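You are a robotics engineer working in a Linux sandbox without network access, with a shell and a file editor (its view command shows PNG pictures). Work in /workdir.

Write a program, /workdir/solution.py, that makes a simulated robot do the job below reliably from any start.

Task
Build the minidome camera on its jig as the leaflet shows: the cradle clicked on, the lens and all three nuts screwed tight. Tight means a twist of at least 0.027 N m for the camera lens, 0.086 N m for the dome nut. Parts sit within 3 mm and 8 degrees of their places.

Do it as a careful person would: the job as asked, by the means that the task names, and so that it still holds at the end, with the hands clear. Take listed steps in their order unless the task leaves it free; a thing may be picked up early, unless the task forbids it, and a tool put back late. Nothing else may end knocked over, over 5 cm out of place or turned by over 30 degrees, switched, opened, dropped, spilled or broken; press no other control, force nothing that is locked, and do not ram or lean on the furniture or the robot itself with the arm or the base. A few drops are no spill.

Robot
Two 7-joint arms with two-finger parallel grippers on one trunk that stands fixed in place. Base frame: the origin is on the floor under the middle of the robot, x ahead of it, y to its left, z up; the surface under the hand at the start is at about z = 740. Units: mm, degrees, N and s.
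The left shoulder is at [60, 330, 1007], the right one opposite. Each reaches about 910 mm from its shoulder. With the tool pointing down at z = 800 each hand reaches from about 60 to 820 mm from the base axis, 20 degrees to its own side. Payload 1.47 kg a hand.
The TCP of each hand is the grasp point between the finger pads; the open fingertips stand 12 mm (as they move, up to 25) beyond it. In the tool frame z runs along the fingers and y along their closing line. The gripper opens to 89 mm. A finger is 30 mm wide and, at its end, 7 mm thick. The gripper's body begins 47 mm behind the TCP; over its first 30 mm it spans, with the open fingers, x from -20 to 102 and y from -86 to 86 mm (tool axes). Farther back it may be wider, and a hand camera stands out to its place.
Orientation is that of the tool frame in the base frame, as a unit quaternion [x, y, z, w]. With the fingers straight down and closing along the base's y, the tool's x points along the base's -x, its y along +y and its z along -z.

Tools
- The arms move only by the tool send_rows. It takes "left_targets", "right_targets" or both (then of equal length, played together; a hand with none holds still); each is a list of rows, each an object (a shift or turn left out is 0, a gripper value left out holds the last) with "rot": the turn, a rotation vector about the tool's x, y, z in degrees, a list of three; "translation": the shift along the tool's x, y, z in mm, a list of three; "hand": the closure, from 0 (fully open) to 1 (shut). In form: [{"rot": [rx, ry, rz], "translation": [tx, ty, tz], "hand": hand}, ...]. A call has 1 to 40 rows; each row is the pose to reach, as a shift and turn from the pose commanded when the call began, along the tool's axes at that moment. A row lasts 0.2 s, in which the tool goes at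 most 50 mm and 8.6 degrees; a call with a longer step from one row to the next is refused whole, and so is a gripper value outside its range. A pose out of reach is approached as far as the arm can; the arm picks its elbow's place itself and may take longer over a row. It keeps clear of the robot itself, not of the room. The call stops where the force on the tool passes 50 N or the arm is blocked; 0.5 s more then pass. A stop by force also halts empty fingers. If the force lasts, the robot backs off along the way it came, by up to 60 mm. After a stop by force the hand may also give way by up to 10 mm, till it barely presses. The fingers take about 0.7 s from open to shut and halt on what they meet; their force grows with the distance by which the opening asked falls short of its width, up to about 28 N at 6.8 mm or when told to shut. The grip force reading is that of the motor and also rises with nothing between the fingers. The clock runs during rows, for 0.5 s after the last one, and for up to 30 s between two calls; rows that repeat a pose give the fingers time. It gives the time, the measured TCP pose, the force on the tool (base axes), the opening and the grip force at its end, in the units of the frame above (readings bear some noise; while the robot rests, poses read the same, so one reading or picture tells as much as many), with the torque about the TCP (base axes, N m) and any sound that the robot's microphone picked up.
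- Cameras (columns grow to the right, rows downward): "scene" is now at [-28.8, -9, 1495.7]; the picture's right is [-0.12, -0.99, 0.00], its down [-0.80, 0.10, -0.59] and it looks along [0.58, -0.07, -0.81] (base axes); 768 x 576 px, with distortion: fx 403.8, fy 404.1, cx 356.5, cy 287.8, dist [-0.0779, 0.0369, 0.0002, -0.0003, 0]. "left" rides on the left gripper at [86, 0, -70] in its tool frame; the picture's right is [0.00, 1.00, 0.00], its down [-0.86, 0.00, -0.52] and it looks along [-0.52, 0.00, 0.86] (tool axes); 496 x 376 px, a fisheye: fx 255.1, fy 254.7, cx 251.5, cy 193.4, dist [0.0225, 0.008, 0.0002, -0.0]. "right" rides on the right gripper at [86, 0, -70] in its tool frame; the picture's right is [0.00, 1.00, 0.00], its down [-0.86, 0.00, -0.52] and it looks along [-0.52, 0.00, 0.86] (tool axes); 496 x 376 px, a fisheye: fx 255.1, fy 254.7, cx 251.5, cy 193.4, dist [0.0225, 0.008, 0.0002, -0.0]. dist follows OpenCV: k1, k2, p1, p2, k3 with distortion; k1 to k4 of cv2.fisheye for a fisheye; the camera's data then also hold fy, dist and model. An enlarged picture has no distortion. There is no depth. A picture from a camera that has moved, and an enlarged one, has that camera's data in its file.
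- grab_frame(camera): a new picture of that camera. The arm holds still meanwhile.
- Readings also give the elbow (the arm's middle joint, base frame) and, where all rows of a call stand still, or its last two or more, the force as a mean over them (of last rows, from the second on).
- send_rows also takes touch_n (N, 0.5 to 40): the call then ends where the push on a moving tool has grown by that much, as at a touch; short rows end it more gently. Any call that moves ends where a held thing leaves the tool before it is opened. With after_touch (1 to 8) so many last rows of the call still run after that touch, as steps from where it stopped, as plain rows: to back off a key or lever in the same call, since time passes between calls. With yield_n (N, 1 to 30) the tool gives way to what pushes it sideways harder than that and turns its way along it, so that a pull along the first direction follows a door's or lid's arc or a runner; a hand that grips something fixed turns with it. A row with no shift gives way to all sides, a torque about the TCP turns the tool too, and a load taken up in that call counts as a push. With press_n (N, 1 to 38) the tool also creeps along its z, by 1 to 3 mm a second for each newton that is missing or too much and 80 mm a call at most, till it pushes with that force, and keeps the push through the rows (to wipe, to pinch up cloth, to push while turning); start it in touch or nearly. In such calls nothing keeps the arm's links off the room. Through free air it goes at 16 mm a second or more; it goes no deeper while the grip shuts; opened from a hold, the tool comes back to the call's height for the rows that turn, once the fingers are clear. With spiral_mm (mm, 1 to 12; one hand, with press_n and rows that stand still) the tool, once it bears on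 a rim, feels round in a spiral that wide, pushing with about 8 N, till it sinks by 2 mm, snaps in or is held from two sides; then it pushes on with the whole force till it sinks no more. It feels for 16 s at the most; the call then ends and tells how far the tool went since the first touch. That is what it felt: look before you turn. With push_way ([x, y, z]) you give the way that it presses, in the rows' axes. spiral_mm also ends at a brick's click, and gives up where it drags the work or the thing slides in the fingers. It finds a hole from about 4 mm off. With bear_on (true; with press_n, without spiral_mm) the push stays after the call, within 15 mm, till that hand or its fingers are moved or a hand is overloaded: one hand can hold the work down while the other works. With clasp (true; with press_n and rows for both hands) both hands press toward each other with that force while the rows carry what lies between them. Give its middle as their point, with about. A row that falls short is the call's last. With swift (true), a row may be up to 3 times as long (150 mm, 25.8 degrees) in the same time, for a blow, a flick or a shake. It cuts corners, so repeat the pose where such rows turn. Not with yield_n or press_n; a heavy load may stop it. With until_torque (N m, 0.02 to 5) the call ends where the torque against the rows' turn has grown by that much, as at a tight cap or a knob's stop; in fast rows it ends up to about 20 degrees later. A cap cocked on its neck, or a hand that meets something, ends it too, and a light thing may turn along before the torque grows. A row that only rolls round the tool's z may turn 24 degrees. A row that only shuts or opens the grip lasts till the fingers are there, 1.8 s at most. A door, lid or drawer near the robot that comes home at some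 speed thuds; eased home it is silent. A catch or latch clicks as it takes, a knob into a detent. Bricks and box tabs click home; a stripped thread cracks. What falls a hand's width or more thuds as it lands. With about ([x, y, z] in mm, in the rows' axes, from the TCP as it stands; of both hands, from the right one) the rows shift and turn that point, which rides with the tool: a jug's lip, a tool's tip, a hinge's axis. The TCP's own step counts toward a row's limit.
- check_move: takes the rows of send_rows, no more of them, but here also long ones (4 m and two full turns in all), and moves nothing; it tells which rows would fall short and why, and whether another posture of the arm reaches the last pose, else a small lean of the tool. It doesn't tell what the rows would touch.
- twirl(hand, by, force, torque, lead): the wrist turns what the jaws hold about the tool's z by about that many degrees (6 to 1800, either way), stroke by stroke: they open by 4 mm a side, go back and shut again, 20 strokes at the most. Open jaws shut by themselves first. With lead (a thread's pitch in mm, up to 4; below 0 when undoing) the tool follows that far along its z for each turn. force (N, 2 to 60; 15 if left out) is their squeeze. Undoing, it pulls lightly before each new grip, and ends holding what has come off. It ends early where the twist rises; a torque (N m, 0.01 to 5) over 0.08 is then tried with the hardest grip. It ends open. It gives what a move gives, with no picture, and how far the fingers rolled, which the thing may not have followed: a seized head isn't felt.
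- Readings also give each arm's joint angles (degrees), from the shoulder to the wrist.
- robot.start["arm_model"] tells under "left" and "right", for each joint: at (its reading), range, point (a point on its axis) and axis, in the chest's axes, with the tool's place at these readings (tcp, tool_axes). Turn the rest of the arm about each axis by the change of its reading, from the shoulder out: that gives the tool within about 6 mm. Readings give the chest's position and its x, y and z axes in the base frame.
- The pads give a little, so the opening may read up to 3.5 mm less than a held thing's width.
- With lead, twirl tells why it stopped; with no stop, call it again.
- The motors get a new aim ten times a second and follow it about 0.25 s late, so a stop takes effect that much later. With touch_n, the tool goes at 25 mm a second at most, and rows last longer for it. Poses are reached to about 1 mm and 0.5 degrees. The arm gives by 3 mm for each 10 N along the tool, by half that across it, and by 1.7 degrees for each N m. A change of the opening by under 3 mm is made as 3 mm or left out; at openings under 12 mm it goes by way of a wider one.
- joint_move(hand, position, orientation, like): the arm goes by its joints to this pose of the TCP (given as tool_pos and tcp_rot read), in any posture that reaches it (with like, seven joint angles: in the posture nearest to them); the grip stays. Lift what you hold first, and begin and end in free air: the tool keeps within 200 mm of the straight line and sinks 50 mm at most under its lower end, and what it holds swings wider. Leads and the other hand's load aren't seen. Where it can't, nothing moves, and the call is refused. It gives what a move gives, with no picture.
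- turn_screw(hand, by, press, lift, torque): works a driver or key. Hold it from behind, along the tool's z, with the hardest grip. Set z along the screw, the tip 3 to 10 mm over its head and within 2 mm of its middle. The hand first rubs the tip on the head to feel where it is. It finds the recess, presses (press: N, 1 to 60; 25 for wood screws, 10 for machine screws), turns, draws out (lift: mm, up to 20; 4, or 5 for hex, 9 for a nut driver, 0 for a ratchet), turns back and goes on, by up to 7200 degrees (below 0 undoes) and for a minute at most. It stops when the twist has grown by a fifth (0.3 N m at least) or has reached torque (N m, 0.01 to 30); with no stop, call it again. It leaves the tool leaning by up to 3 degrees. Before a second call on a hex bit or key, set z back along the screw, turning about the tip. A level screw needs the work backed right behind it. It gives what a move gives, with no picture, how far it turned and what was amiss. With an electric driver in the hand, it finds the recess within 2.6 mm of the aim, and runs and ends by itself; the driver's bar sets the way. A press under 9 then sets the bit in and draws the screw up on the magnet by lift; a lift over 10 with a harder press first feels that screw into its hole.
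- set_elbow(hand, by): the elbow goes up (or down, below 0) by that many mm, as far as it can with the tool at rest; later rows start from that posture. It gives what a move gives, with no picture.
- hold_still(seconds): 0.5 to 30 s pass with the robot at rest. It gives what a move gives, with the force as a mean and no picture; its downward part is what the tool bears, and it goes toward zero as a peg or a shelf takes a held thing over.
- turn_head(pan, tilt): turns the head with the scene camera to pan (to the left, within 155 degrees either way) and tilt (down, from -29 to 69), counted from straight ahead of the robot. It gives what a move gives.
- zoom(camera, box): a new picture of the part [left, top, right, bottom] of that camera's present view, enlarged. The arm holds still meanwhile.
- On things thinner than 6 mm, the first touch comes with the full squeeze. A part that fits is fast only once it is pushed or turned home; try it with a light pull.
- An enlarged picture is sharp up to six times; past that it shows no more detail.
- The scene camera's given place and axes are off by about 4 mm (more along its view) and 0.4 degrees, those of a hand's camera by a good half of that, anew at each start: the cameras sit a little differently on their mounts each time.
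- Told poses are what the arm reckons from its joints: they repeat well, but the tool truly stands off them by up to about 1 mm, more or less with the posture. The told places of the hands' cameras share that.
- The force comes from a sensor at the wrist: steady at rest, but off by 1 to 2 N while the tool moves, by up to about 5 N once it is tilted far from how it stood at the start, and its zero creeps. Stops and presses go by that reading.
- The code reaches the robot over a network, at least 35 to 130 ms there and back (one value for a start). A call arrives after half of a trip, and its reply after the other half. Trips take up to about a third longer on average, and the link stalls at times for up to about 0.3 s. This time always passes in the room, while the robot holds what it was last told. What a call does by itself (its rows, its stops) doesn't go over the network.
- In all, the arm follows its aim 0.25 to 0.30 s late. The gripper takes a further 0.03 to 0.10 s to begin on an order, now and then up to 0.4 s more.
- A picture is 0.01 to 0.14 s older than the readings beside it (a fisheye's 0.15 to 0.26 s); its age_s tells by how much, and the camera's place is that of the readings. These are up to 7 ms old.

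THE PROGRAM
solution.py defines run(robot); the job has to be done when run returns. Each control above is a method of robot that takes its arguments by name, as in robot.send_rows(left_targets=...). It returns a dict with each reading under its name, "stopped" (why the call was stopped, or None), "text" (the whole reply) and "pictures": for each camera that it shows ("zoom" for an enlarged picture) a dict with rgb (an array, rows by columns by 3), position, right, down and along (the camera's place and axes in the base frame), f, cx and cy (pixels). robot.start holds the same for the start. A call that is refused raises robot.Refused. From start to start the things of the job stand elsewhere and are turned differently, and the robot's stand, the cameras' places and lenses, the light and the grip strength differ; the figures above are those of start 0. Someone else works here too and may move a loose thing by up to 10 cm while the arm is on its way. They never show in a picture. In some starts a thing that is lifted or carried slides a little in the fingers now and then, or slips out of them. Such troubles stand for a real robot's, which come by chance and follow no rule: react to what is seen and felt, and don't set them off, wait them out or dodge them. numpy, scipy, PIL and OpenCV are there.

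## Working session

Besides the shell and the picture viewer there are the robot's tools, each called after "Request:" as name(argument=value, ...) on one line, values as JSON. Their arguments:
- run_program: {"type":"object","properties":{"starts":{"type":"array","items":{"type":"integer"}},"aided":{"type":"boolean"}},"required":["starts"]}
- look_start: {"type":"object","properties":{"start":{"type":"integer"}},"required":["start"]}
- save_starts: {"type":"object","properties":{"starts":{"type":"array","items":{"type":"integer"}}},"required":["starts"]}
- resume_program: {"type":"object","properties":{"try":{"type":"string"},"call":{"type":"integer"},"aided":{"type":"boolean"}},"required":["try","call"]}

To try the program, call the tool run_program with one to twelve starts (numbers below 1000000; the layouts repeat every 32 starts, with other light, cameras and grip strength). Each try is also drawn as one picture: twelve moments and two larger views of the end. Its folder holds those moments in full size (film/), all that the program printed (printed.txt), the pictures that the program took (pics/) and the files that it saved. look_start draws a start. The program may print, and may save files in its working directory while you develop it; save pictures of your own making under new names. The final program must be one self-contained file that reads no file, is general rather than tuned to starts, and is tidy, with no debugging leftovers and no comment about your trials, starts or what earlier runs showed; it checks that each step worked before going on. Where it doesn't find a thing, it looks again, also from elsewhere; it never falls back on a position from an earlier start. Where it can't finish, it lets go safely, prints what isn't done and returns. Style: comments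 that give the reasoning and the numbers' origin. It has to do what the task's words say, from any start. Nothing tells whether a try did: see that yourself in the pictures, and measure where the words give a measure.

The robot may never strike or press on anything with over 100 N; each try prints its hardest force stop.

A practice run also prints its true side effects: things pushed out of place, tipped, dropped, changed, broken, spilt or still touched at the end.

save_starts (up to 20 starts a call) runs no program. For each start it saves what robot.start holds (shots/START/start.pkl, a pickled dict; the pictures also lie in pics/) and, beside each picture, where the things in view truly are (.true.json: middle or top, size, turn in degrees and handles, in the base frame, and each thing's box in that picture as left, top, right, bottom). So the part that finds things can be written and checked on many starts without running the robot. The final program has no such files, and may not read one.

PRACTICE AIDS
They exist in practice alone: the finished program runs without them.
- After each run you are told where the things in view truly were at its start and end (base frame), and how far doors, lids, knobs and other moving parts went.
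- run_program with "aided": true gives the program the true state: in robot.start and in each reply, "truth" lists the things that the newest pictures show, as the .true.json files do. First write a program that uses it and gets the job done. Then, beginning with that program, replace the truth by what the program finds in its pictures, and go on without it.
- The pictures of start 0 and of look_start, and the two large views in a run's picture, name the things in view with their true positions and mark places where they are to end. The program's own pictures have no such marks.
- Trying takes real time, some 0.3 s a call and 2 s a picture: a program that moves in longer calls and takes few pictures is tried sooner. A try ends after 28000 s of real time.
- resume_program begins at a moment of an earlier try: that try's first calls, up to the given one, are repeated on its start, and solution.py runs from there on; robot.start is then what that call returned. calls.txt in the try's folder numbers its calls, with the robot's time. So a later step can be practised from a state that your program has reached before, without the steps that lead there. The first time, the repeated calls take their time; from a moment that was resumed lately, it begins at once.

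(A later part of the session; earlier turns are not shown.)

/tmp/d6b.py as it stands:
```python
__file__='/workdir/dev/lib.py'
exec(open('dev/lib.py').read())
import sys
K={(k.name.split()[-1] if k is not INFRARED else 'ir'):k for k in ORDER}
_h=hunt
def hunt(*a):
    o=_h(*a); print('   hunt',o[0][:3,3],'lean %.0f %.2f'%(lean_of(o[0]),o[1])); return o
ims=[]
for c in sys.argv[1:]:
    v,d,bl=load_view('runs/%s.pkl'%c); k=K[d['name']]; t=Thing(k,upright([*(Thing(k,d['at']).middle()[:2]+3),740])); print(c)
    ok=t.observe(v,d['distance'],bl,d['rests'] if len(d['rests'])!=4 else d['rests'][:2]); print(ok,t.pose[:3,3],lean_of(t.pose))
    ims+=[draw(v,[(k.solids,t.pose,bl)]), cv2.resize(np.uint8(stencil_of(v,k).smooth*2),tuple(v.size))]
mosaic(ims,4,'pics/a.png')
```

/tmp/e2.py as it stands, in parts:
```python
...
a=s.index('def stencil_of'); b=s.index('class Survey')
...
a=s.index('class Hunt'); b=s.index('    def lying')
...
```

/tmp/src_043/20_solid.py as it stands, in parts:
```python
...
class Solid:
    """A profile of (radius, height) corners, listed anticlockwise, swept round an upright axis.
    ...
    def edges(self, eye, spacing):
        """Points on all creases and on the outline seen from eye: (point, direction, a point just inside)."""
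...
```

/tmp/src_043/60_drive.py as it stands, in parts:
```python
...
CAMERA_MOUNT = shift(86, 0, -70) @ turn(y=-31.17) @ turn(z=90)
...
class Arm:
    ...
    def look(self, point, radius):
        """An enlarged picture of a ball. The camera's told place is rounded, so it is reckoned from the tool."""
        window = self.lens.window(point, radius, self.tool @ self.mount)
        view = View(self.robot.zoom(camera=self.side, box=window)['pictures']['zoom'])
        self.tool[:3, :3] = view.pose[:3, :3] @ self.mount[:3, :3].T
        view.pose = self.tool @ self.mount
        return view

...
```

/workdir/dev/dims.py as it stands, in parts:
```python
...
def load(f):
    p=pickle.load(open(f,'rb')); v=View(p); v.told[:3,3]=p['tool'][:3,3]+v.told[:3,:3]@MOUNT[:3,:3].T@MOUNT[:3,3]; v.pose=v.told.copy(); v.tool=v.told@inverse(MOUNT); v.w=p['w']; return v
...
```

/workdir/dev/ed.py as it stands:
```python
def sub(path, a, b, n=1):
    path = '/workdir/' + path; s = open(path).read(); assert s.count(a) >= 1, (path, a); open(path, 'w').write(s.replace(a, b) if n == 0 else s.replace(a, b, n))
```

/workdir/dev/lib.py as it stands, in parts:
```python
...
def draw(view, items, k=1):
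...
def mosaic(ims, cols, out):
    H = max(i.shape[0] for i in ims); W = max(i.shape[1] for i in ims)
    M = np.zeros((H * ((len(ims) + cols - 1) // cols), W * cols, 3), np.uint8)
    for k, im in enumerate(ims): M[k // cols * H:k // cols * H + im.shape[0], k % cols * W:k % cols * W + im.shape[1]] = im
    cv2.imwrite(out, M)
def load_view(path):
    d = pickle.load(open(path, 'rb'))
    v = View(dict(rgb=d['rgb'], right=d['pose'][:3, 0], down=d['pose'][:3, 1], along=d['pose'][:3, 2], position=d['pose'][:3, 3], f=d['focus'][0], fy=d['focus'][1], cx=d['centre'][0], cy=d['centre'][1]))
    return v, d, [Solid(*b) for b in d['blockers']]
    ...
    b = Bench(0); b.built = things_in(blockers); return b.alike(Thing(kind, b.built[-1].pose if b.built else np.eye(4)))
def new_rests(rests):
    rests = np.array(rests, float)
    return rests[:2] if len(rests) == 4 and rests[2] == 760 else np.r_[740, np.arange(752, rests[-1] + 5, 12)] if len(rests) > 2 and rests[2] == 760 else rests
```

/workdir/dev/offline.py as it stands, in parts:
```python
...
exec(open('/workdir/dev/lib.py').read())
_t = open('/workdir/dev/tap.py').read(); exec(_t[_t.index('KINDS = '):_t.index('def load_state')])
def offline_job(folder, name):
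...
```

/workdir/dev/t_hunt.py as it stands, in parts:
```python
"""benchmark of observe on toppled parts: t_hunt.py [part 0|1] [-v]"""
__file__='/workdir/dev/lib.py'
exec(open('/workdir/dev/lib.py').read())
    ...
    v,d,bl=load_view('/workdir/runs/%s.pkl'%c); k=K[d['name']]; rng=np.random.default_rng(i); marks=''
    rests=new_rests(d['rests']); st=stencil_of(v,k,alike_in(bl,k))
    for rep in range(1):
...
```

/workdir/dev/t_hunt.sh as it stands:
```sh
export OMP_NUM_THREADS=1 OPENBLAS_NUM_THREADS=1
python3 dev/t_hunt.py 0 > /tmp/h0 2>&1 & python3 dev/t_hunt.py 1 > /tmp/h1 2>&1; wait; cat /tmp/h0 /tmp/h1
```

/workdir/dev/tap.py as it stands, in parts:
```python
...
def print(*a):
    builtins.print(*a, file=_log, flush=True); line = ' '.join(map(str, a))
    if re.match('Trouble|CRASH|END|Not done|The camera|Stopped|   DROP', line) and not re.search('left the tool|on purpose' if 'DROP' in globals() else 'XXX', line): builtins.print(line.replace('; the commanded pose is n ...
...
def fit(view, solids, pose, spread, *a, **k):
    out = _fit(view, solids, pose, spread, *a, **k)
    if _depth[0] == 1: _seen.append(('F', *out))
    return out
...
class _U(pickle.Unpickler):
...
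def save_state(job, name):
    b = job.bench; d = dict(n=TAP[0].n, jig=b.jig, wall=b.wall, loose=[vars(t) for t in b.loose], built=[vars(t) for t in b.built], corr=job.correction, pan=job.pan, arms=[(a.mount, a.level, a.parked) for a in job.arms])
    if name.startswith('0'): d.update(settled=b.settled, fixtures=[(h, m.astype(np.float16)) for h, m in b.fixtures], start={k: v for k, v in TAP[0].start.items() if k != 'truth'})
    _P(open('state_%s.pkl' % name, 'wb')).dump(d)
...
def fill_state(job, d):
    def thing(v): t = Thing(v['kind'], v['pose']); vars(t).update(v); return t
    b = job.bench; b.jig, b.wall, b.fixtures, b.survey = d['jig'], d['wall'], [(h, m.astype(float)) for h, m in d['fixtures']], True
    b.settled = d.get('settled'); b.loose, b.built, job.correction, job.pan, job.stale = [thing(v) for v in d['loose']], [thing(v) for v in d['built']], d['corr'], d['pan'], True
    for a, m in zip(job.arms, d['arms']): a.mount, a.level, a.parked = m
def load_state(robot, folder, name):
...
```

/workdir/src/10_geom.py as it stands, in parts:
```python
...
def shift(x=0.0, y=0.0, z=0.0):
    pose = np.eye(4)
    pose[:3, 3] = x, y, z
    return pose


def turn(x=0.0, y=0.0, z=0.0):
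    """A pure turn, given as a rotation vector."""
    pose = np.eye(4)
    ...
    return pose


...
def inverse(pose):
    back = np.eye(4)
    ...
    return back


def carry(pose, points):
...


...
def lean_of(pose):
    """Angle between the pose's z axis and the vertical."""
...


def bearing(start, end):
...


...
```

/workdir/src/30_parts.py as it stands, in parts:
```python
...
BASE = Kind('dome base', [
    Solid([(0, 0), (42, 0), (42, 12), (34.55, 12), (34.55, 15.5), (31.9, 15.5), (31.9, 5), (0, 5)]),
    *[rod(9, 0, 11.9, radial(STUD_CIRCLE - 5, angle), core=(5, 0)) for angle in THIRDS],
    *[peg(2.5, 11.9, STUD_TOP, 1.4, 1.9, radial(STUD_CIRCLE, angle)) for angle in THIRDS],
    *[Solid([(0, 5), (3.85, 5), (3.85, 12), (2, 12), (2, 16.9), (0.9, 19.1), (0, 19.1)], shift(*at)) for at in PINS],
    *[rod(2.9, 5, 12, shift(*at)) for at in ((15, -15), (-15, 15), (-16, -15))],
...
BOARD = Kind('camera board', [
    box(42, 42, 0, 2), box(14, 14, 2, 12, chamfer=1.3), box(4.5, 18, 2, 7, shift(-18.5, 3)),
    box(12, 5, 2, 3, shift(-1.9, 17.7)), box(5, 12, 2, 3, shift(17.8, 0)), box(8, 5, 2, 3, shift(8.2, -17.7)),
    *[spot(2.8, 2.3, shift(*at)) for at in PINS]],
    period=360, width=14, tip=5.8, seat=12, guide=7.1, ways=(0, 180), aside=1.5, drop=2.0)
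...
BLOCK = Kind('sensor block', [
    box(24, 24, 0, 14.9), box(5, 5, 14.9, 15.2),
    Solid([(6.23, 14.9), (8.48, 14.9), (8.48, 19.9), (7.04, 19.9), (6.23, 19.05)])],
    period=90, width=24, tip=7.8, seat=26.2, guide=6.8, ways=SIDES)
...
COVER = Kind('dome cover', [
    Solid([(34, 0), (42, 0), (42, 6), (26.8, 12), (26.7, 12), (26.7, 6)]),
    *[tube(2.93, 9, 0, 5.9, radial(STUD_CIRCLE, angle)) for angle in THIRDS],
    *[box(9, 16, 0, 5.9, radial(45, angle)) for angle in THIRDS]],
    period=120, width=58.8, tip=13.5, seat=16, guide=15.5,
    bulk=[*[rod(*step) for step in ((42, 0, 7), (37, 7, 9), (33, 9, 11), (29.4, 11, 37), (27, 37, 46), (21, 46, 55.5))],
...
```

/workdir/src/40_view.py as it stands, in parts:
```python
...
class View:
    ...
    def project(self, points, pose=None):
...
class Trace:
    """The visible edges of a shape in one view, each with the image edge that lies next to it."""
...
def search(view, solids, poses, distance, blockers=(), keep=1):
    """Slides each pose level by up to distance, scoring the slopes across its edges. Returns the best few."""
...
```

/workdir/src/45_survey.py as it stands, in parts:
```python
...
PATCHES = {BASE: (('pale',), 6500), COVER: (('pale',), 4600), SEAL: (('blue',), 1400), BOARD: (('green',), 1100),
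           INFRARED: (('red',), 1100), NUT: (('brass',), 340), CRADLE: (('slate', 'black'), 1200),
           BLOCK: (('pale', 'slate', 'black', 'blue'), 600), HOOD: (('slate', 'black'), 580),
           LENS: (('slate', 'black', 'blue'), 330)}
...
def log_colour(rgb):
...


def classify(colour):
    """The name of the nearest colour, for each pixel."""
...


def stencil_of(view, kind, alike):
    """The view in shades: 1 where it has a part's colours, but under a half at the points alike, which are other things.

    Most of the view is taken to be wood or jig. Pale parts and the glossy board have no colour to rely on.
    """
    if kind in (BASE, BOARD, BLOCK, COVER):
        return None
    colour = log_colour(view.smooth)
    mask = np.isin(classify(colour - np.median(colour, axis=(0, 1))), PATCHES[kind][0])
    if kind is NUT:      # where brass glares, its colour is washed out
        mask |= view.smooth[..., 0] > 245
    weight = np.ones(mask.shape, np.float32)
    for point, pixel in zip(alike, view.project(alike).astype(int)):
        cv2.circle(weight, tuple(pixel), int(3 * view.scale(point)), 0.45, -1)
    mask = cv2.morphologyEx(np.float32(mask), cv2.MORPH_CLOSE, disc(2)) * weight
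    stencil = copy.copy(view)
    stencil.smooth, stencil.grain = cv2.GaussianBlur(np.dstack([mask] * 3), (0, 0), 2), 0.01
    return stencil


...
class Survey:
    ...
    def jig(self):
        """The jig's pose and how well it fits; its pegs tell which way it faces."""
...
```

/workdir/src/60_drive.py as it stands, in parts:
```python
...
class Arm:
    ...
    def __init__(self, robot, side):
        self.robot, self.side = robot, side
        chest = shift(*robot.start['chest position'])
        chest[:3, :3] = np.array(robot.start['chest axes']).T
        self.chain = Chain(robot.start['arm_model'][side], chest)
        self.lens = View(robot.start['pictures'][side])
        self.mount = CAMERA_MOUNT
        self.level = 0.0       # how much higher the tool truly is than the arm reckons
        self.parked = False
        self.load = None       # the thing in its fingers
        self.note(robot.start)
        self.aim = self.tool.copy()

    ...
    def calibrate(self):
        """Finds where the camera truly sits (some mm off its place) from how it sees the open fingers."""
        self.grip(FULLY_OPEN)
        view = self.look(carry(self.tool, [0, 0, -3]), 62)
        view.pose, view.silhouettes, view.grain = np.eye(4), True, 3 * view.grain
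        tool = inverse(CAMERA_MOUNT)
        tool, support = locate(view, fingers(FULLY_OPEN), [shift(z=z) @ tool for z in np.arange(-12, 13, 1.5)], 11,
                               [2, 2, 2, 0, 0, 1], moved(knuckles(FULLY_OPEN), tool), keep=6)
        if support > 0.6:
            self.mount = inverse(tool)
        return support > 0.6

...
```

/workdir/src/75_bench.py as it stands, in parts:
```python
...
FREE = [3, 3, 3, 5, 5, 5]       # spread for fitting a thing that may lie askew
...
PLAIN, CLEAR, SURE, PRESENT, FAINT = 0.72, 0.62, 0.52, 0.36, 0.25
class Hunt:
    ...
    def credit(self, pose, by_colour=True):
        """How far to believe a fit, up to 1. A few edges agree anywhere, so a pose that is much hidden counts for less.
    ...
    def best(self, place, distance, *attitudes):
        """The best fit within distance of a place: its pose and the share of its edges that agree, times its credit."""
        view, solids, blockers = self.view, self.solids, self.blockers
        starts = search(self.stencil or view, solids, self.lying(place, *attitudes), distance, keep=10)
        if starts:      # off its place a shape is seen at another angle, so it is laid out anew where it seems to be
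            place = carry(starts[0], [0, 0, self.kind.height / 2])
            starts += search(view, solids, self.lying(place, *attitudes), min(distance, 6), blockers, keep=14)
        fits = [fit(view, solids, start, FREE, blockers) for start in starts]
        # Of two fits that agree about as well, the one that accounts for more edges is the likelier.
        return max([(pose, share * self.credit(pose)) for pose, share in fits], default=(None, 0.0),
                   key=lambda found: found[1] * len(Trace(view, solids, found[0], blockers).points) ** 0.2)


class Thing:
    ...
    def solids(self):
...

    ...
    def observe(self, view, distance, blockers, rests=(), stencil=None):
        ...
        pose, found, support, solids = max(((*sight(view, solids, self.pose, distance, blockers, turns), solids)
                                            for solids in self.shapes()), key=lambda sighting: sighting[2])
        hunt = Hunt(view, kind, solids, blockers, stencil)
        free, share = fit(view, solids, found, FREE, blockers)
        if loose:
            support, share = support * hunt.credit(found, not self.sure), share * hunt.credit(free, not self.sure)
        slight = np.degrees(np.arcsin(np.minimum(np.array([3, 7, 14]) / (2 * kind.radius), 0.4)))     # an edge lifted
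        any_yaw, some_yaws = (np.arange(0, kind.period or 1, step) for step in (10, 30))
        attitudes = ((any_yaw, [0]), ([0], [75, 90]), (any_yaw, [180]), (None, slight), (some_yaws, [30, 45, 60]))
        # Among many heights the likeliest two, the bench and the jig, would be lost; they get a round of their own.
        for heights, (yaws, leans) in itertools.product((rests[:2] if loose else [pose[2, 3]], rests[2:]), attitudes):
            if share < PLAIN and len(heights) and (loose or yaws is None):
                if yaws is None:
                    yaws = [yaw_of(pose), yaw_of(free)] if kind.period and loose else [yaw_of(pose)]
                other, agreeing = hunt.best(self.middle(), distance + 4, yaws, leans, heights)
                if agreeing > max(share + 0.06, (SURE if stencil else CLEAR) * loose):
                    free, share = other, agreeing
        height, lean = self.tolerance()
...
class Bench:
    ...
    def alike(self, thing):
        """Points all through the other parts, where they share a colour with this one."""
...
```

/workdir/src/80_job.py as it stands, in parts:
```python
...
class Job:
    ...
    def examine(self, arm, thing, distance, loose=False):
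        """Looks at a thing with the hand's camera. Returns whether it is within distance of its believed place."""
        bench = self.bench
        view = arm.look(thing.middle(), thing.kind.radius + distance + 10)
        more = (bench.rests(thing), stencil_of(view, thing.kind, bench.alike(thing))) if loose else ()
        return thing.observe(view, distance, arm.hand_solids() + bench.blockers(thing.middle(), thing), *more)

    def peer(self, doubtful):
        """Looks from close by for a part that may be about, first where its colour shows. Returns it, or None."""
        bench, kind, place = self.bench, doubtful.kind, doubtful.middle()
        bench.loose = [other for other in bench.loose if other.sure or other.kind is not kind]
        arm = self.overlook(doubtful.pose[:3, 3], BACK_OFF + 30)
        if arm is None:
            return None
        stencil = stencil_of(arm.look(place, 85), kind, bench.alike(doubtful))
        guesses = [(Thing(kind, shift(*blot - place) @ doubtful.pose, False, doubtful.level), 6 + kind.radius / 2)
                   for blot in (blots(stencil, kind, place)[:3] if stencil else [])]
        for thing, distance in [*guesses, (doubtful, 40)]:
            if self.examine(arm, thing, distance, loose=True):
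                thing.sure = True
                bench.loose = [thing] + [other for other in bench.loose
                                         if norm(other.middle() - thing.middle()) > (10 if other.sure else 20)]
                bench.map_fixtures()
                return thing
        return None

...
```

View /workdir/pics/a.png

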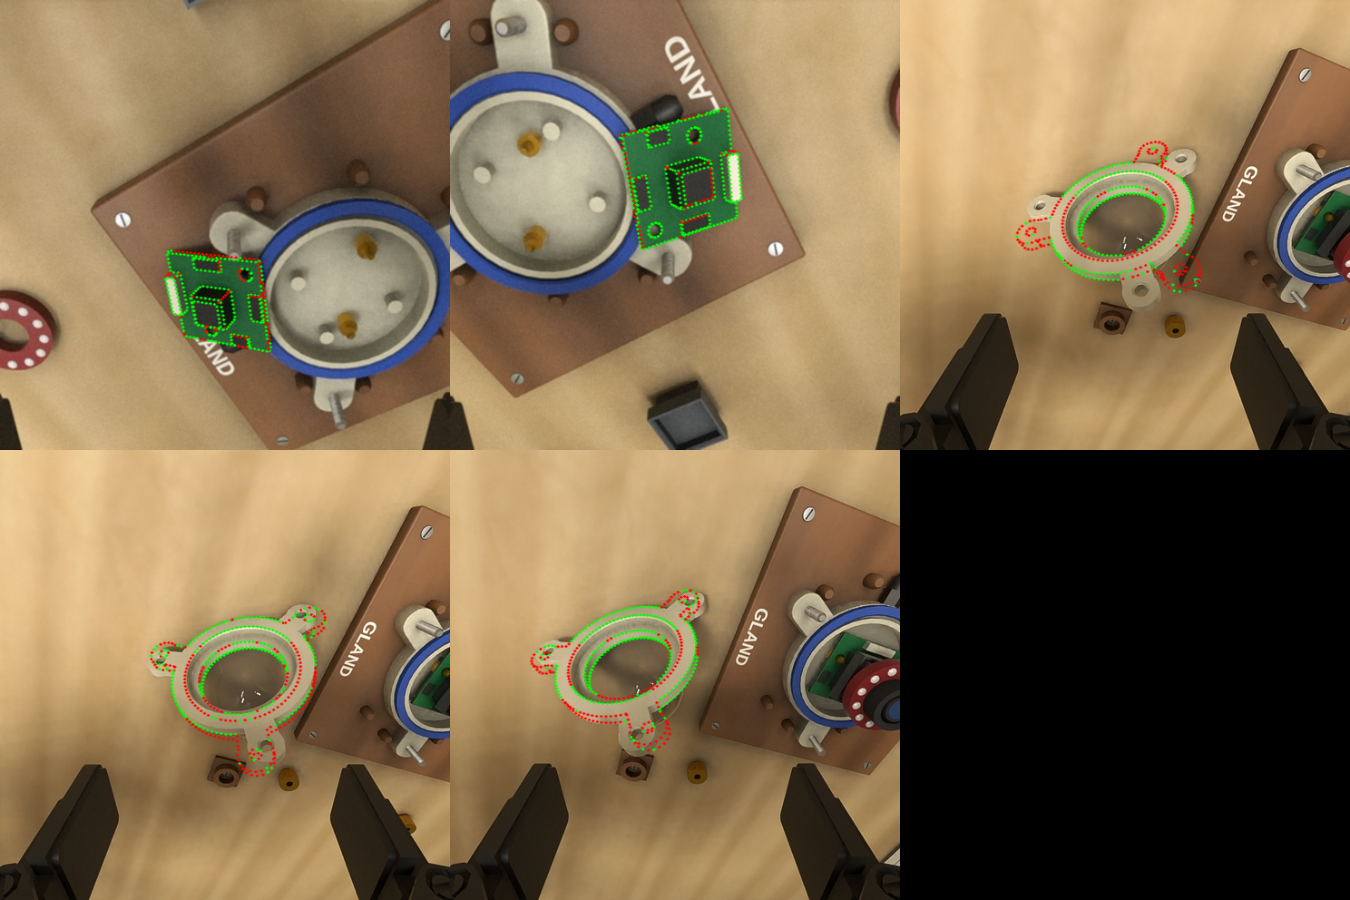

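```bash
cd /workdir; cp -r src /tmp/src_044; cat > /tmp/e1.py <<'E'
exec(open('dev/ed.py').read())
sub('src/45_survey.py', '''def stencil_of(view, kind, alike):
    """The view in shades: 1 where it has a part's colours, but under a half at the points alike, which are other things.

    Most of the view is taken to be wood or jig. Pale parts and the glossy board have no colour to rely on.
    """
    if kind in (BASE, BOARD, BLOCK, COVER):
        return None
    colour = log_colour(view.smooth)
    mask = np.isin(classify(colour - np.median(colour, axis=(0, 1))), PATCHES[kind][0])
''', '''def stencil_of(view, tint, kind, alike):
    """The view in shades: 1 where it has a part's colours, but under a half at the points alike, of other things.

    tint is that of wood in this camera, and the view's brighter areas are about as bright as wood. Pale parts have no
    colour to rely on, and the board has none while it glares.
    """
    colour = log_colour(view.smooth)
    mask = np.isin(classify(colour - np.r_[np.percentile(colour[..., 0], 75), tint]), PATCHES[kind][0])
    if kind in (BASE, BLOCK, COVER) or kind is BOARD and mask.mean() < 0.01:
        return None
''')
sub('src/60_drive.py', '''        self.mount = CAMERA_MOUNT
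''', '''        self.mount = CAMERA_MOUNT
        self.tint = None       # of bare wood, as its camera sees it
''')
sub('src/60_drive.py', '''        view.pose, view.silhouettes, view.grain''', '''        self.tint = np.median(log_colour(view.smooth), axis=(0, 1))[1:]
        view.pose, view.silhouettes, view.grain''')
sub('src/80_job.py', "stencil_of(view, thing.kind, bench.alike(thing))", "stencil_of(view, arm.tint, thing.kind, bench.alike(thing))")
sub('src/80_job.py', "stencil_of(arm.look(place, 85), kind, bench.alike(doubtful))", "stencil_of(arm.look(place, 85), arm.tint, kind, bench.alike(doubtful))")
sub('src/75_bench.py', '''        fits = [fit(view, solids, start, FREE, blockers) for start in starts]
        # Of two fits that agree about as well, the one that accounts for more edges is the likelier.
        return max([(pose, share * self.credit(pose)) for pose, share in fits], default=(None, 0.0),
                   key=lambda found: found[1] * len(Trace(view, solids, found[0], blockers).points) ** 0.2)
''', '''        pose, share = self.choose(starts)
        middle = shift(z=self.kind.height / 2)
        twists = list(itertools.product((0, 9, -9), (0, 9, -9), (0, 9, -9) if self.kind.period else (0,)))
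        while FAINT < share < PLAIN:      # a fit mends a few degrees at most, so the attitudes next to it are tried
            poses = [pose @ middle @ turn(*twist) @ inverse(middle) for twist in twists]
            other, agreeing = self.choose(search(view, solids, poses, 4, blockers, keep=5))
            if agreeing < share + 0.02:
                break
            pose, share = other, agreeing
        return pose, share

    def choose(self, starts):
        """The best of the fits from some poses; of two that agree about as well, the one with more edges."""
        fits = [fit(self.view, self.solids, start, FREE, self.blockers) for start in starts]
        return max([(pose, share * self.credit(pose)) for pose, share in fits], default=(None, 0.0),
                   key=lambda found: found[1] * len(Trace(self.view, self.solids, found[0], self.blockers).points) ** 0.2)
''')
sub('src/75_bench.py', '''        attitudes = ((any_yaw, [0]), ([0], [75, 90]), (any_yaw, [180]), (None, slight), (some_yaws, [30, 45, 60]))
''', '''        attitudes = ((any_yaw, [0]), ([0], [75, 90]), (any_yaw, [180]), (None, slight), (some_yaws, [30, 45, 60]),
                     (some_yaws, [120, 150]))
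''')
sub('dev/lib.py', "def new_rests(", '''_TINT = {}
def tint_of(case):
    run = case.split('/')[0]
    if run not in _TINT:
        fs = sorted(glob.glob('/workdir/runs/%s/v*.pkl' % run)); ds = [pickle.load(open(f, 'rb')) for f in fs[:40]]
        _TINT[run] = np.median([np.median(log_colour(d['rgb'].astype(np.float32)), axis=(0, 1))[1:] for d in ds if d['at'][2, 3] < 745 and d['name'] != 'jig'] or [[0.18, -0.35]], axis=0)
    return _TINT[run]
def new_rests(''')
sub('dev/t_hunt.py', "stencil_of(v,k,", "stencil_of(v,tint_of(c),k,")
sub('/tmp/d6.py', "stencil_of(v,k,", "stencil_of(v,tint_of(c),k,")
sub('dev/tap.py', "arms=[(a.mount, a.level, a.parked) for", "arms=[(a.mount, a.level, a.parked, a.tint) for")
sub('dev/tap.py', "a.mount, a.level, a.parked = m", "a.mount, a.level, a.parked, a.tint = (*m, np.array([.18, -.35]))[:4]")
E
python3 /tmp/e1.py; export OMP_NUM_THREADS=1 OPENBLAS_NUM_THREADS=1; (python3 /tmp/d6.py 044_start45/v661_cover 044_start45/v687_cover 044_start45/v696_cover > /tmp/o1 2>&1 &) ; sed "s#pics/a.png#pics/b.png#" /tmp/d6.py > /tmp/d6b.py;  python3 /tmp/d6b.py 044_start41/v196_cradle 044_start41/v245_cradle 044_start43/v160_board 044_start43/v202_board; sleep 45; cat /tmp/o1
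```

```text
044_start41/v196_cradle
044_start45/v661_cover
Traceback (most recent call last):
  File "/tmp/d6.py", line 14, in <module>
    st=stencil_of(v,k,alike_in(bl,k)); t.sure=d.get('sure',d['distance']<20); ok=t.observe(v,d['distance'],bl,new_rests(d['rests']),st); pickle.dump(t.pose,open('/tmp/%s.pkl'%d['name'],'wb')) if ok and '-s' in sys.argv else 0; print(ok,t.middle(),'lean %.0f'%lean_of(t.pose),'%.0fs'%(time.process_time()-c0))
TypeError: stencil_of() missing 1 required positional argument: 'alike'Traceback (most recent call last):
  File "/tmp/e1.py", line 64, in <module>
    sub('/tmp/d6.py', "stencil_of(v,k,", "stencil_of(v,tint_of(c),k,")
    ~~~^^^^^^^^^^^^^^^^^^^^^^^^^^^^^^^^^^^^^^^^^^^^^^^^^^^^^^^^^^^^^^^
  File "<string>", line 2, in sub
FileNotFoundError: [Errno 2] No such file or directory: '/workdir//tmp/d6.py'
Traceback (most recent call last):
  File "/tmp/d6b.py", line 14, in <module>
    st=stencil_of(v,k,alike_in(bl,k)); t.sure=d.get('sure',d['distance']<20); ok=t.observe(v,d['distance'],bl,new_rests(d['rests']),st); pickle.dump(t.pose,open('/tmp/%s.pkl'%d['name'],'wb')) if ok and '-s' in sys.argv else 0; print(ok,t.middle(),'lean %.0f'%lean_of(t.pose),'%.0fs'%(time.process_time()-c0))
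TypeError: stencil_of() missing 1 required positional argument: 'alike'
```

```bash
cd /workdir; sed -i 's/stencil_of(v,k,/stencil_of(v,tint_of(c),k,/' /tmp/d6.py; cp /tmp/d6.py dev/replay.py; python3 - <<'E'
exec(open('dev/ed.py').read())
sub('dev/tap.py', "arms=[(a.mount, a.level, a.parked) for", "arms=[(a.mount, a.level, a.parked, a.tint) for")
sub('dev/tap.py', "a.mount, a.level, a.parked = m", "a.mount, a.level, a.parked, a.tint = (*m, np.array([.18, -.35]))[:4]")
E
export OMP_NUM_THREADS=1 OPENBLAS_NUM_THREADS=1; python3 /tmp/d6.py 044_start45/v661_cover 044_start45/v687_cover 044_start45/v696_cover > /tmp/o1 2>&1 & sed "s#pics/a.png#pics/b.png#" /tmp/d6.py > /tmp/d6b.py;  python3 /tmp/d6b.py 044_start41/v196_cradle 044_start41/v245_cradle 044_start43/v160_board 044_start43/v202_board; wait; cat /tmp/o1
```

```text
044_start41/v196_cradle
   hunt [656. -21. 761.] 20.465180361560904 [120 150] -> [649. -10. 781.] lean 123 0.41 col 1.00 6.8s
   hunt [656. -21. 761.] 20.465180361560904 [75 90] -> [648. -22. 781.] lean 74 0.48 col 0.60 4.6s
   hunt [656. -21. 761.] 20.465180361560904 [30 45 60] -> [649. -14. 779.] lean 66 0.55 col 1.00 12.8s
   hunt [656. -21. 761.] 20.465180361560904 [120 150] -> [646.  -5. 796.] lean 120 0.42 col 1.00 8.3s
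True [648.88 -13.63 778.95] lean 66 62s
044_start41/v245_cradle
   hunt [650. -39. 762.] 44 [30 45 60] -> [648. -30. 786.] lean 54 0.41 col 0.60 9.5s
   hunt [650. -39. 762.] 44 [75 90] -> [648. -28. 788.] lean 85 0.43 col 0.60 4.4s
False [649.55 -39.07 761.5 ] lean 0 62s
044_start43/v160_board
   hunt [615.   5. 758.] 44 [180] -> [597. -22. 739.] lean 147 0.61 col 0.85 8.5s
   hunt [615.   5. 758.] 44 [30 45 60] -> [597. -17. 765.] lean 28 0.46 col 0.60 22.3s
   hunt [615.   5. 758.] 44 [120 150] -> [601. -20. 749.] lean 144 0.54 col 0.87 16.1s
   hunt [615.   5. 758.] 44 [180] -> [604. -12. 769.] lean 155 0.54 col 0.91 7.6s
   hunt [615.   5. 758.] 44 [120 150] -> [604. -12. 769.] lean 155 0.54 col 0.91 19.5s
True [596.89 -22.5  739.09] lean 147 144s
044_start43/v202_board
   hunt [615.   5. 758.] 44 [30 45 60] -> [598. -15. 766.] lean 28 0.51 col 0.60 19.7s
   hunt [615.   5. 758.] 44 [120 150] -> [600. -23. 759.] lean 150 0.44 col 0.98 13.7s
   hunt [615.   5. 758.] 44 [75 90] -> [598. -32. 795.] lean 94 0.41 col 0.98 9.0s
   hunt [615.   5. 758.] 44 [180] -> [594. -25. 766.] lean 180 0.46 col 0.80 6.5s
False [615.28   4.68 758.  ] lean 0 142s
044_start45/v661_cover
   hunt [ 543. -182.  768.] 44 [180] -> [ 502. -170.  756.] lean 144 0.42 col 1.00 11.4s
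   hunt [ 543. -182.  768.] 44 [30 45 60] -> [ 501. -153.  789.] lean 53 0.44 col 1.00 14.7s
   hunt [ 543. -182.  768.] 44 [120 150] -> [ 521. -178.  771.] lean 122 0.43 col 1.00 11.3s
False [ 543.22 -182.09  767.75] lean 0 63s
044_start45/v687_cover
   hunt [ 518. -186.  768.] 44 [0] -> [ 517. -182.  765.] lean 5 0.43 col 1.00 3.3s
   hunt [ 518. -186.  768.] 44 [1. 3. 6.] -> [ 519. -179.  772.] lean 8 0.43 col 1.00 5.3s
   hunt [ 518. -186.  768.] 44 [30 45 60] -> [ 518. -181.  785.] lean 30 0.46 col 1.00 8.9s
   hunt [ 518. -186.  768.] 44 [120 150] -> [ 522. -176.  774.] lean 120 0.46 col 1.00 6.7s
False [ 517.86 -186.18  767.75] lean 0 36s
044_start45/v696_cover
   hunt [ 506. -187.  768.] 44 [0] -> [ 522. -177.  769.] lean 4 0.48 col 1.00 3.3s
   hunt [ 506. -187.  768.] 44 [180] -> [ 508. -162.  771.] lean 173 0.43 col 1.00 3.8s
   hunt [ 506. -187.  768.] 44 [1. 3. 6.] -> [ 517. -179.  789.] lean 12 0.45 col 1.00 5.3s
   hunt [ 506. -187.  768.] 44 [30 45 60] -> [ 496. -146.  790.] lean 65 0.79 col 1.00 9.3s
True [ 495.71 -146.45  789.85] lean 65 29s
```

View /workdir/pics/a.png

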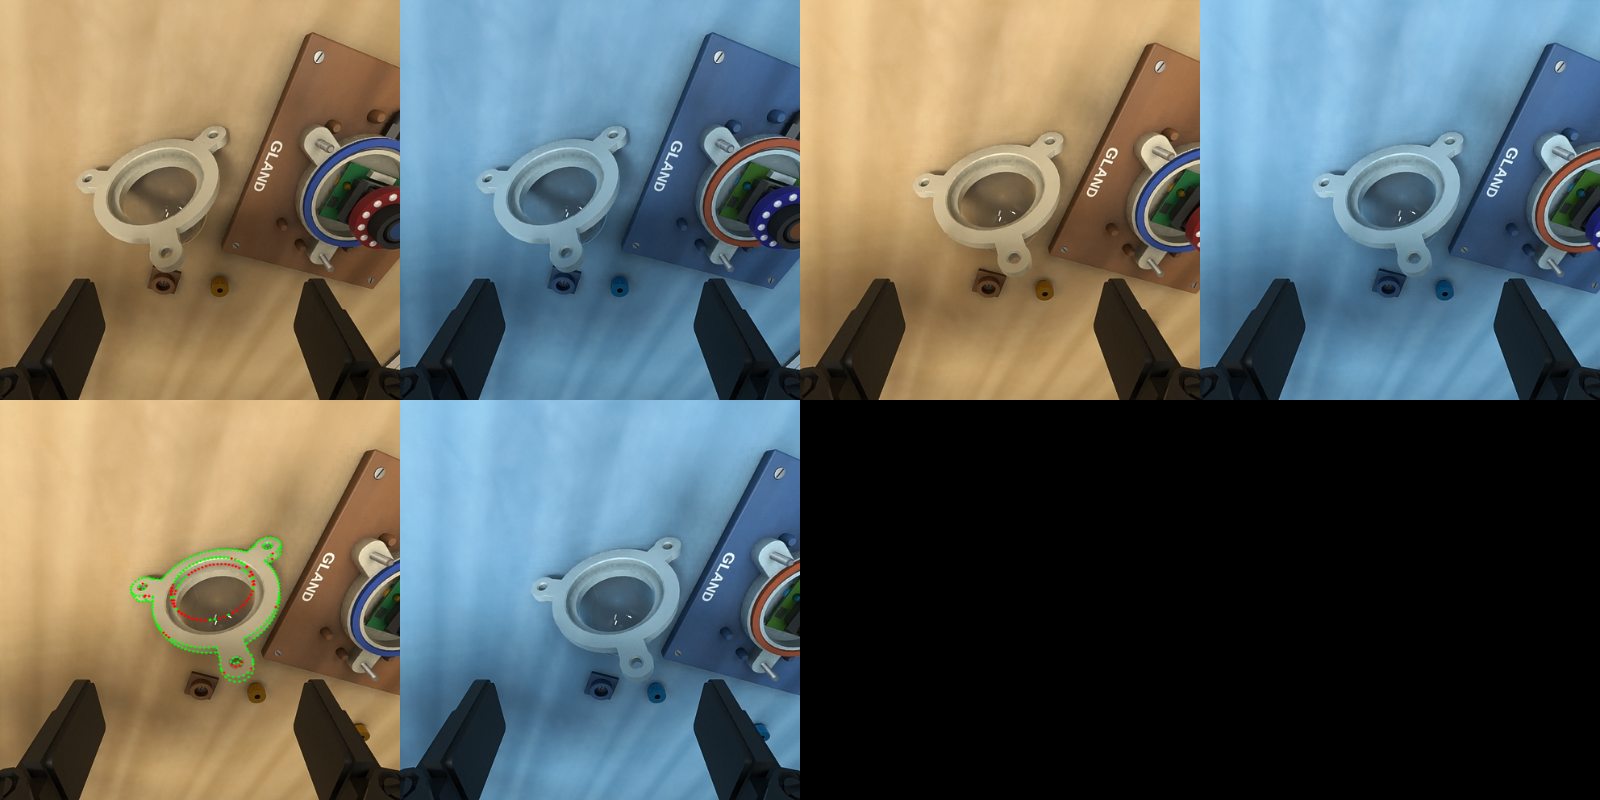

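View /workdir/pics/b.png

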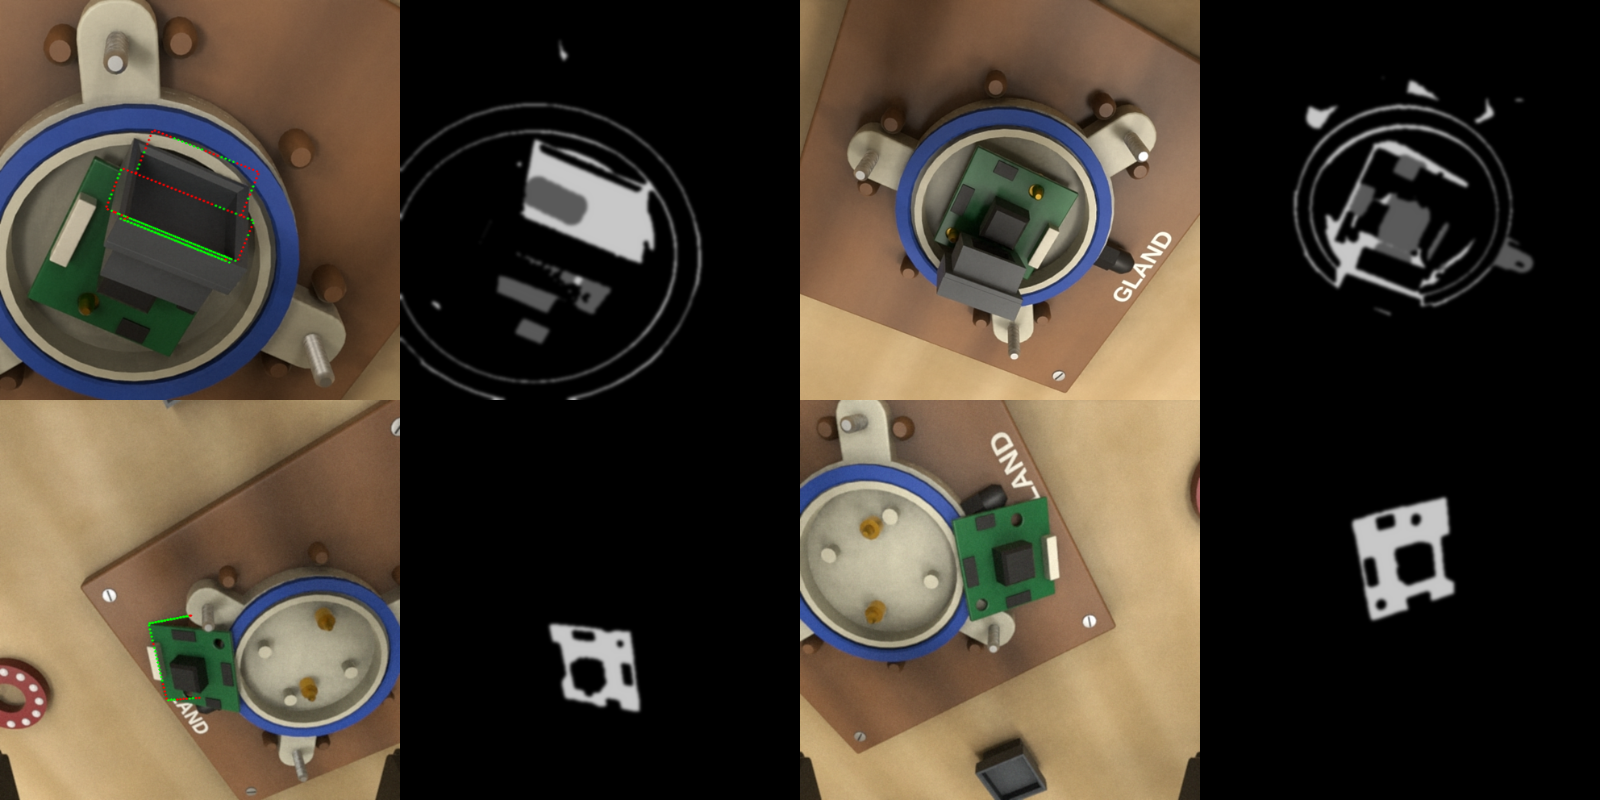

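```bash
cd /workdir; cat src/20_solid.py | sed -n 1,141p
```

```text
# ---------------------------------------------------------------- shapes

class Solid:
    """A profile of (radius, height) corners, listed anticlockwise, swept round an upright axis.

    With a core (half sizes in x and y) the sweep follows a rectangle at that radius from the core:
    its corners are round, or sharp if square is set. That covers discs, rings, boxes, trays and lugs.
    """

    def __init__(self, profile, at=None, core=(0.0, 0.0), square=False):
        self.profile = np.array(profile, float)
        self.at = np.eye(4) if at is None else at
        self.back = np.linalg.inv(self.at)
        self.core, self.square = np.array(core, float), square
        self.low = np.r_[-self.core - self.profile[:, 0].max(), self.profile[:, 1].min()]
        self.high = np.r_[self.core + self.profile[:, 0].max(), self.profile[:, 1].max()]

    def contains(self, points):
        local = carry(self.back, points)
        inside = np.all((local > self.low) & (local < self.high), axis=1)
        local = local[inside]
        out = np.maximum(np.abs(local[:, :2]) - self.core, 0.0)
        radius = (out.max(axis=1) if self.square else np.hypot(*out.T)) + 1e-6
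        odd = np.zeros(len(local), bool)
        for (r0, z0), (r1, z1) in zip(self.profile, np.roll(self.profile, -1, axis=0)):
            if z0 != z1:
                spans = (local[:, 2] >= z0) != (local[:, 2] >= z1)
                odd ^= spans & (radius < r0 + (local[:, 2] - z0) * (r1 - r0) / (z1 - z0))
        inside[inside] = odd
        return inside

    def _round_trip(self, radius, spacing):
        """Points of the sweep at one radius, and the outward direction at each."""
        points, outward = [], []
        sides = self.core + (radius if self.square else 0.0)
        for quarter in range(4):
            normal = np.round(polar(1, 90 * quarter))
            length = sides[1 - quarter % 2]
            count = int(round(2 * length / spacing))
            along = ((np.arange(count) + 0.5) / max(count, 1) * 2 - 1) * length
            points.append(normal * (self.core + radius) + np.outer(along, [-normal[1], normal[0]]))
            outward.append(np.tile(normal, (count, 1)))
            if not self.square:
                count = max(2, int(round(radius * np.pi / 2 / spacing)))
                arc = polar(1, 90 * (quarter + (np.arange(count) + 0.5) / count)).T
                points.append(np.sign(arc) * self.core + radius * arc)
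                outward.append(arc)
        return np.vstack(points), np.vstack(outward)

    def edges(self, eye, spacing):
        """Points on all creases and on the outline seen from eye: (point, direction, a point just inside)."""
        eye = carry(self.back, eye)
        found = []
        before, after = np.roll(self.profile, 1, axis=0), np.roll(self.profile, -1, axis=0)
        for earlier, corner, later in zip(before, self.profile, after):
            come, go = corner - earlier, later - corner
            come, go = come / norm(come), go / norm(go)
            if corner[0] > 0:
                flat, outward = self._round_trip(corner[0], spacing)
                inward = np.array([-come[1] - go[1], come[0] + go[0]])
                ones = np.ones((len(flat), 1))
                found.append((np.c_[flat, corner[1] * ones], np.c_[-outward[:, 1], outward[:, 0], 0 * ones],
                              np.c_[inward[0] * outward, inward[1] * ones]))
            if go[1] == 0 or max(corner[0], later[0]) == 0:
                continue
            count = max(1, int(round(norm(later - corner) / spacing)))
            line = corner + np.outer((np.arange(count) + 0.5) / count, later - corner)
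            for signs in ((1, 1), (-1, 1), (-1, -1), (1, -1)):
                ways = [np.array(signs, float)] if self.square else self._grazing(eye, signs, line.mean(0), go)
                for way in ways:
                    found.append((np.c_[self.core * signs + np.outer(line[:, 0], way), line[:, 1]],
                                  np.tile(np.r_[go[0] * way, go[1]], (count, 1)),
                                  np.tile(np.r_[-go[1] * way, go[0]], (count, 1))))
        points, directions, inward = (np.vstack(column) for column in zip(*found))
        return carry(self.at, points), directions @ self.at[:3, :3].T, carry(self.at, points + 0.2 * inward)

    def _grazing(self, eye, signs, middle, slope):
        """Directions, within one round corner, in which a line of sight grazes the flank."""
        toward = eye[:2] - self.core * signs
        cosine = (middle[0] - slope[0] / slope[1] * (middle[1] - eye[2])) / max(norm(toward), 1e-6)
        if abs(cosine) >= 1:
            return []
        facing, spread = bearing((0, 0), toward), np.degrees(np.arccos(cosine))
        return [way for way in (polar(1, facing + spread), polar(1, facing - spread)) if np.all(way * signs > 0)]


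def rod(radius, bottom, top, at=None, chamfer=0.0, **shape):
    cap = [(radius, top - chamfer), (radius - chamfer, top)] if chamfer else [(radius, top)]
    return Solid([(0, bottom), (radius, bottom), *cap, (0, top)], at, **shape)


def box(length, width, bottom, top, at=None, chamfer=0.0):
    half = min(length, width) / 2
    return rod(half, bottom, top, at, chamfer, core=(length / 2 - half, width / 2 - half), square=True)


def inside_any(solids, points):
    inside = np.zeros(len(points), bool)
    for solid in solids:
        inside |= solid.contains(points)
    return inside


def moved(solids, pose):
    return [Solid(s.profile, pose @ s.at, s.core, s.square) for s in solids]


def outline(solids):
    """Points all over the creases of a shape, enough to span its hull."""
    return np.vstack([solid.edges(solid.at[:3, 3] + [0, 0, 1000], 2.0)[0] for solid in solids])


def in_sight(points, eye, solids):
    """Which points the eye can see: steps along each line of sight, finer near the point."""
    toward = eye - points
    toward /= np.linalg.norm(toward, axis=1, keepdims=True)
    steps = np.r_[0.3, 0.7, 1.2, 2:12:1.0, 12:40:2.0, 40:120:4.0]
    free = np.ones(len(points), bool)
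    for solid in solids:
        # Only the lines that cross the solid's bounding box need to be stepped along.
        start, way = carry(solid.back, points), toward @ solid.back[:3, :3].T + 1e-9
        first, second = (solid.low - start) / way, (solid.high - start) / way
        enter, leave = np.minimum(first, second).max(axis=1), np.maximum(first, second).min(axis=1)
        line, step = np.nonzero((steps > enter[:, None]) & (steps < leave[:, None]) & free[:, None])
        free[line[solid.contains(points[line] + toward[line] * steps[step, None])]] = False
    return free


def visible_edges(solids, eye, spacing, blockers=()):
    """Points and directions of the edges that the eye sees; seams within a joined body are no edges."""
    points, directions = [], []
    for solid in solids:
        on_edge, direction, within = solid.edges(eye, spacing)
        real = ~inside_any([other for other in solids if other is not solid], within)
        points.append(on_edge[real])
        directions.append(direction[real])
    points, directions = np.vstack(points), np.vstack(directions)
    seen = in_sight(points, eye, [*solids, *blockers])
    return points[seen], directions[seen]
```

```bash
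cd /workdir; cat > /tmp/d7.py <<'E'
__file__='/workdir/dev/lib.py'
exec(open('dev/lib.py').read())
ims=[]
v,d,bl=load_view('runs/044_start45/v696_cover.pkl'); k=COVER
p0=pickle.load(open('/tmp/cover45.pkl','rb'))
best=[]
for r in (28,29,30,31,32):
    sol=[Solid([(r,0),(42,0),(42,6),(26.8,12),(26.7,12),(r,6)]),*k.solids[1:]]
    poses=[p0@turn(a,b,c) for a in (-6,0,6) for b in (-6,0,6) for c in (-10,-5,0,5,10)]
    fits=sorted([fit(v,sol,s,FREE,bl) for s in search(v,sol,poses,6,bl,keep=12)],key=lambda f:-f[1])
    p,s=fits[0]; print(r,carry(p,[0,0,27.7]).round(1),'lean %.0f head %.0f spin %.0f sup %.2f'%(lean_of(p),bearing((0,0),p[:2,2]),bearing((0,0),-p[2,:2]),s), carry(p,k.points)[:,2].min().round())
    c=v.project(p[:3,3])[0].astype(int)*3
    ims.append(draw(v,[(sol,p,bl)],3)[c[1]-300:c[1]+300,c[0]-300:c[0]+300])
ims.append(draw(v,[],3)[c[1]-300:c[1]+300,c[0]-300:c[0]+300])
mosaic([cv2.resize(i,(480,480)) for i in ims],3,'pics/a.png')
E
OMP_NUM_THREADS=1 python3 /tmp/d7.py
```

```text
28 [ 518.8 -184.5  768.8] lean 116 head -59 spin -53 sup 0.73 737.0
29 [ 518.8 -184.5  768.9] lean 116 head -59 spin -53 sup 0.75 737.0
30 [ 518.8 -184.5  768.8] lean 116 head -59 spin -53 sup 0.77 737.0
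31 [ 518.8 -184.5  768.8] lean 116 head -59 spin -53 sup 0.82 737.0
32 [ 518.8 -184.5  768.8] lean 116 head -59 spin -53 sup 0.77 737.0
```

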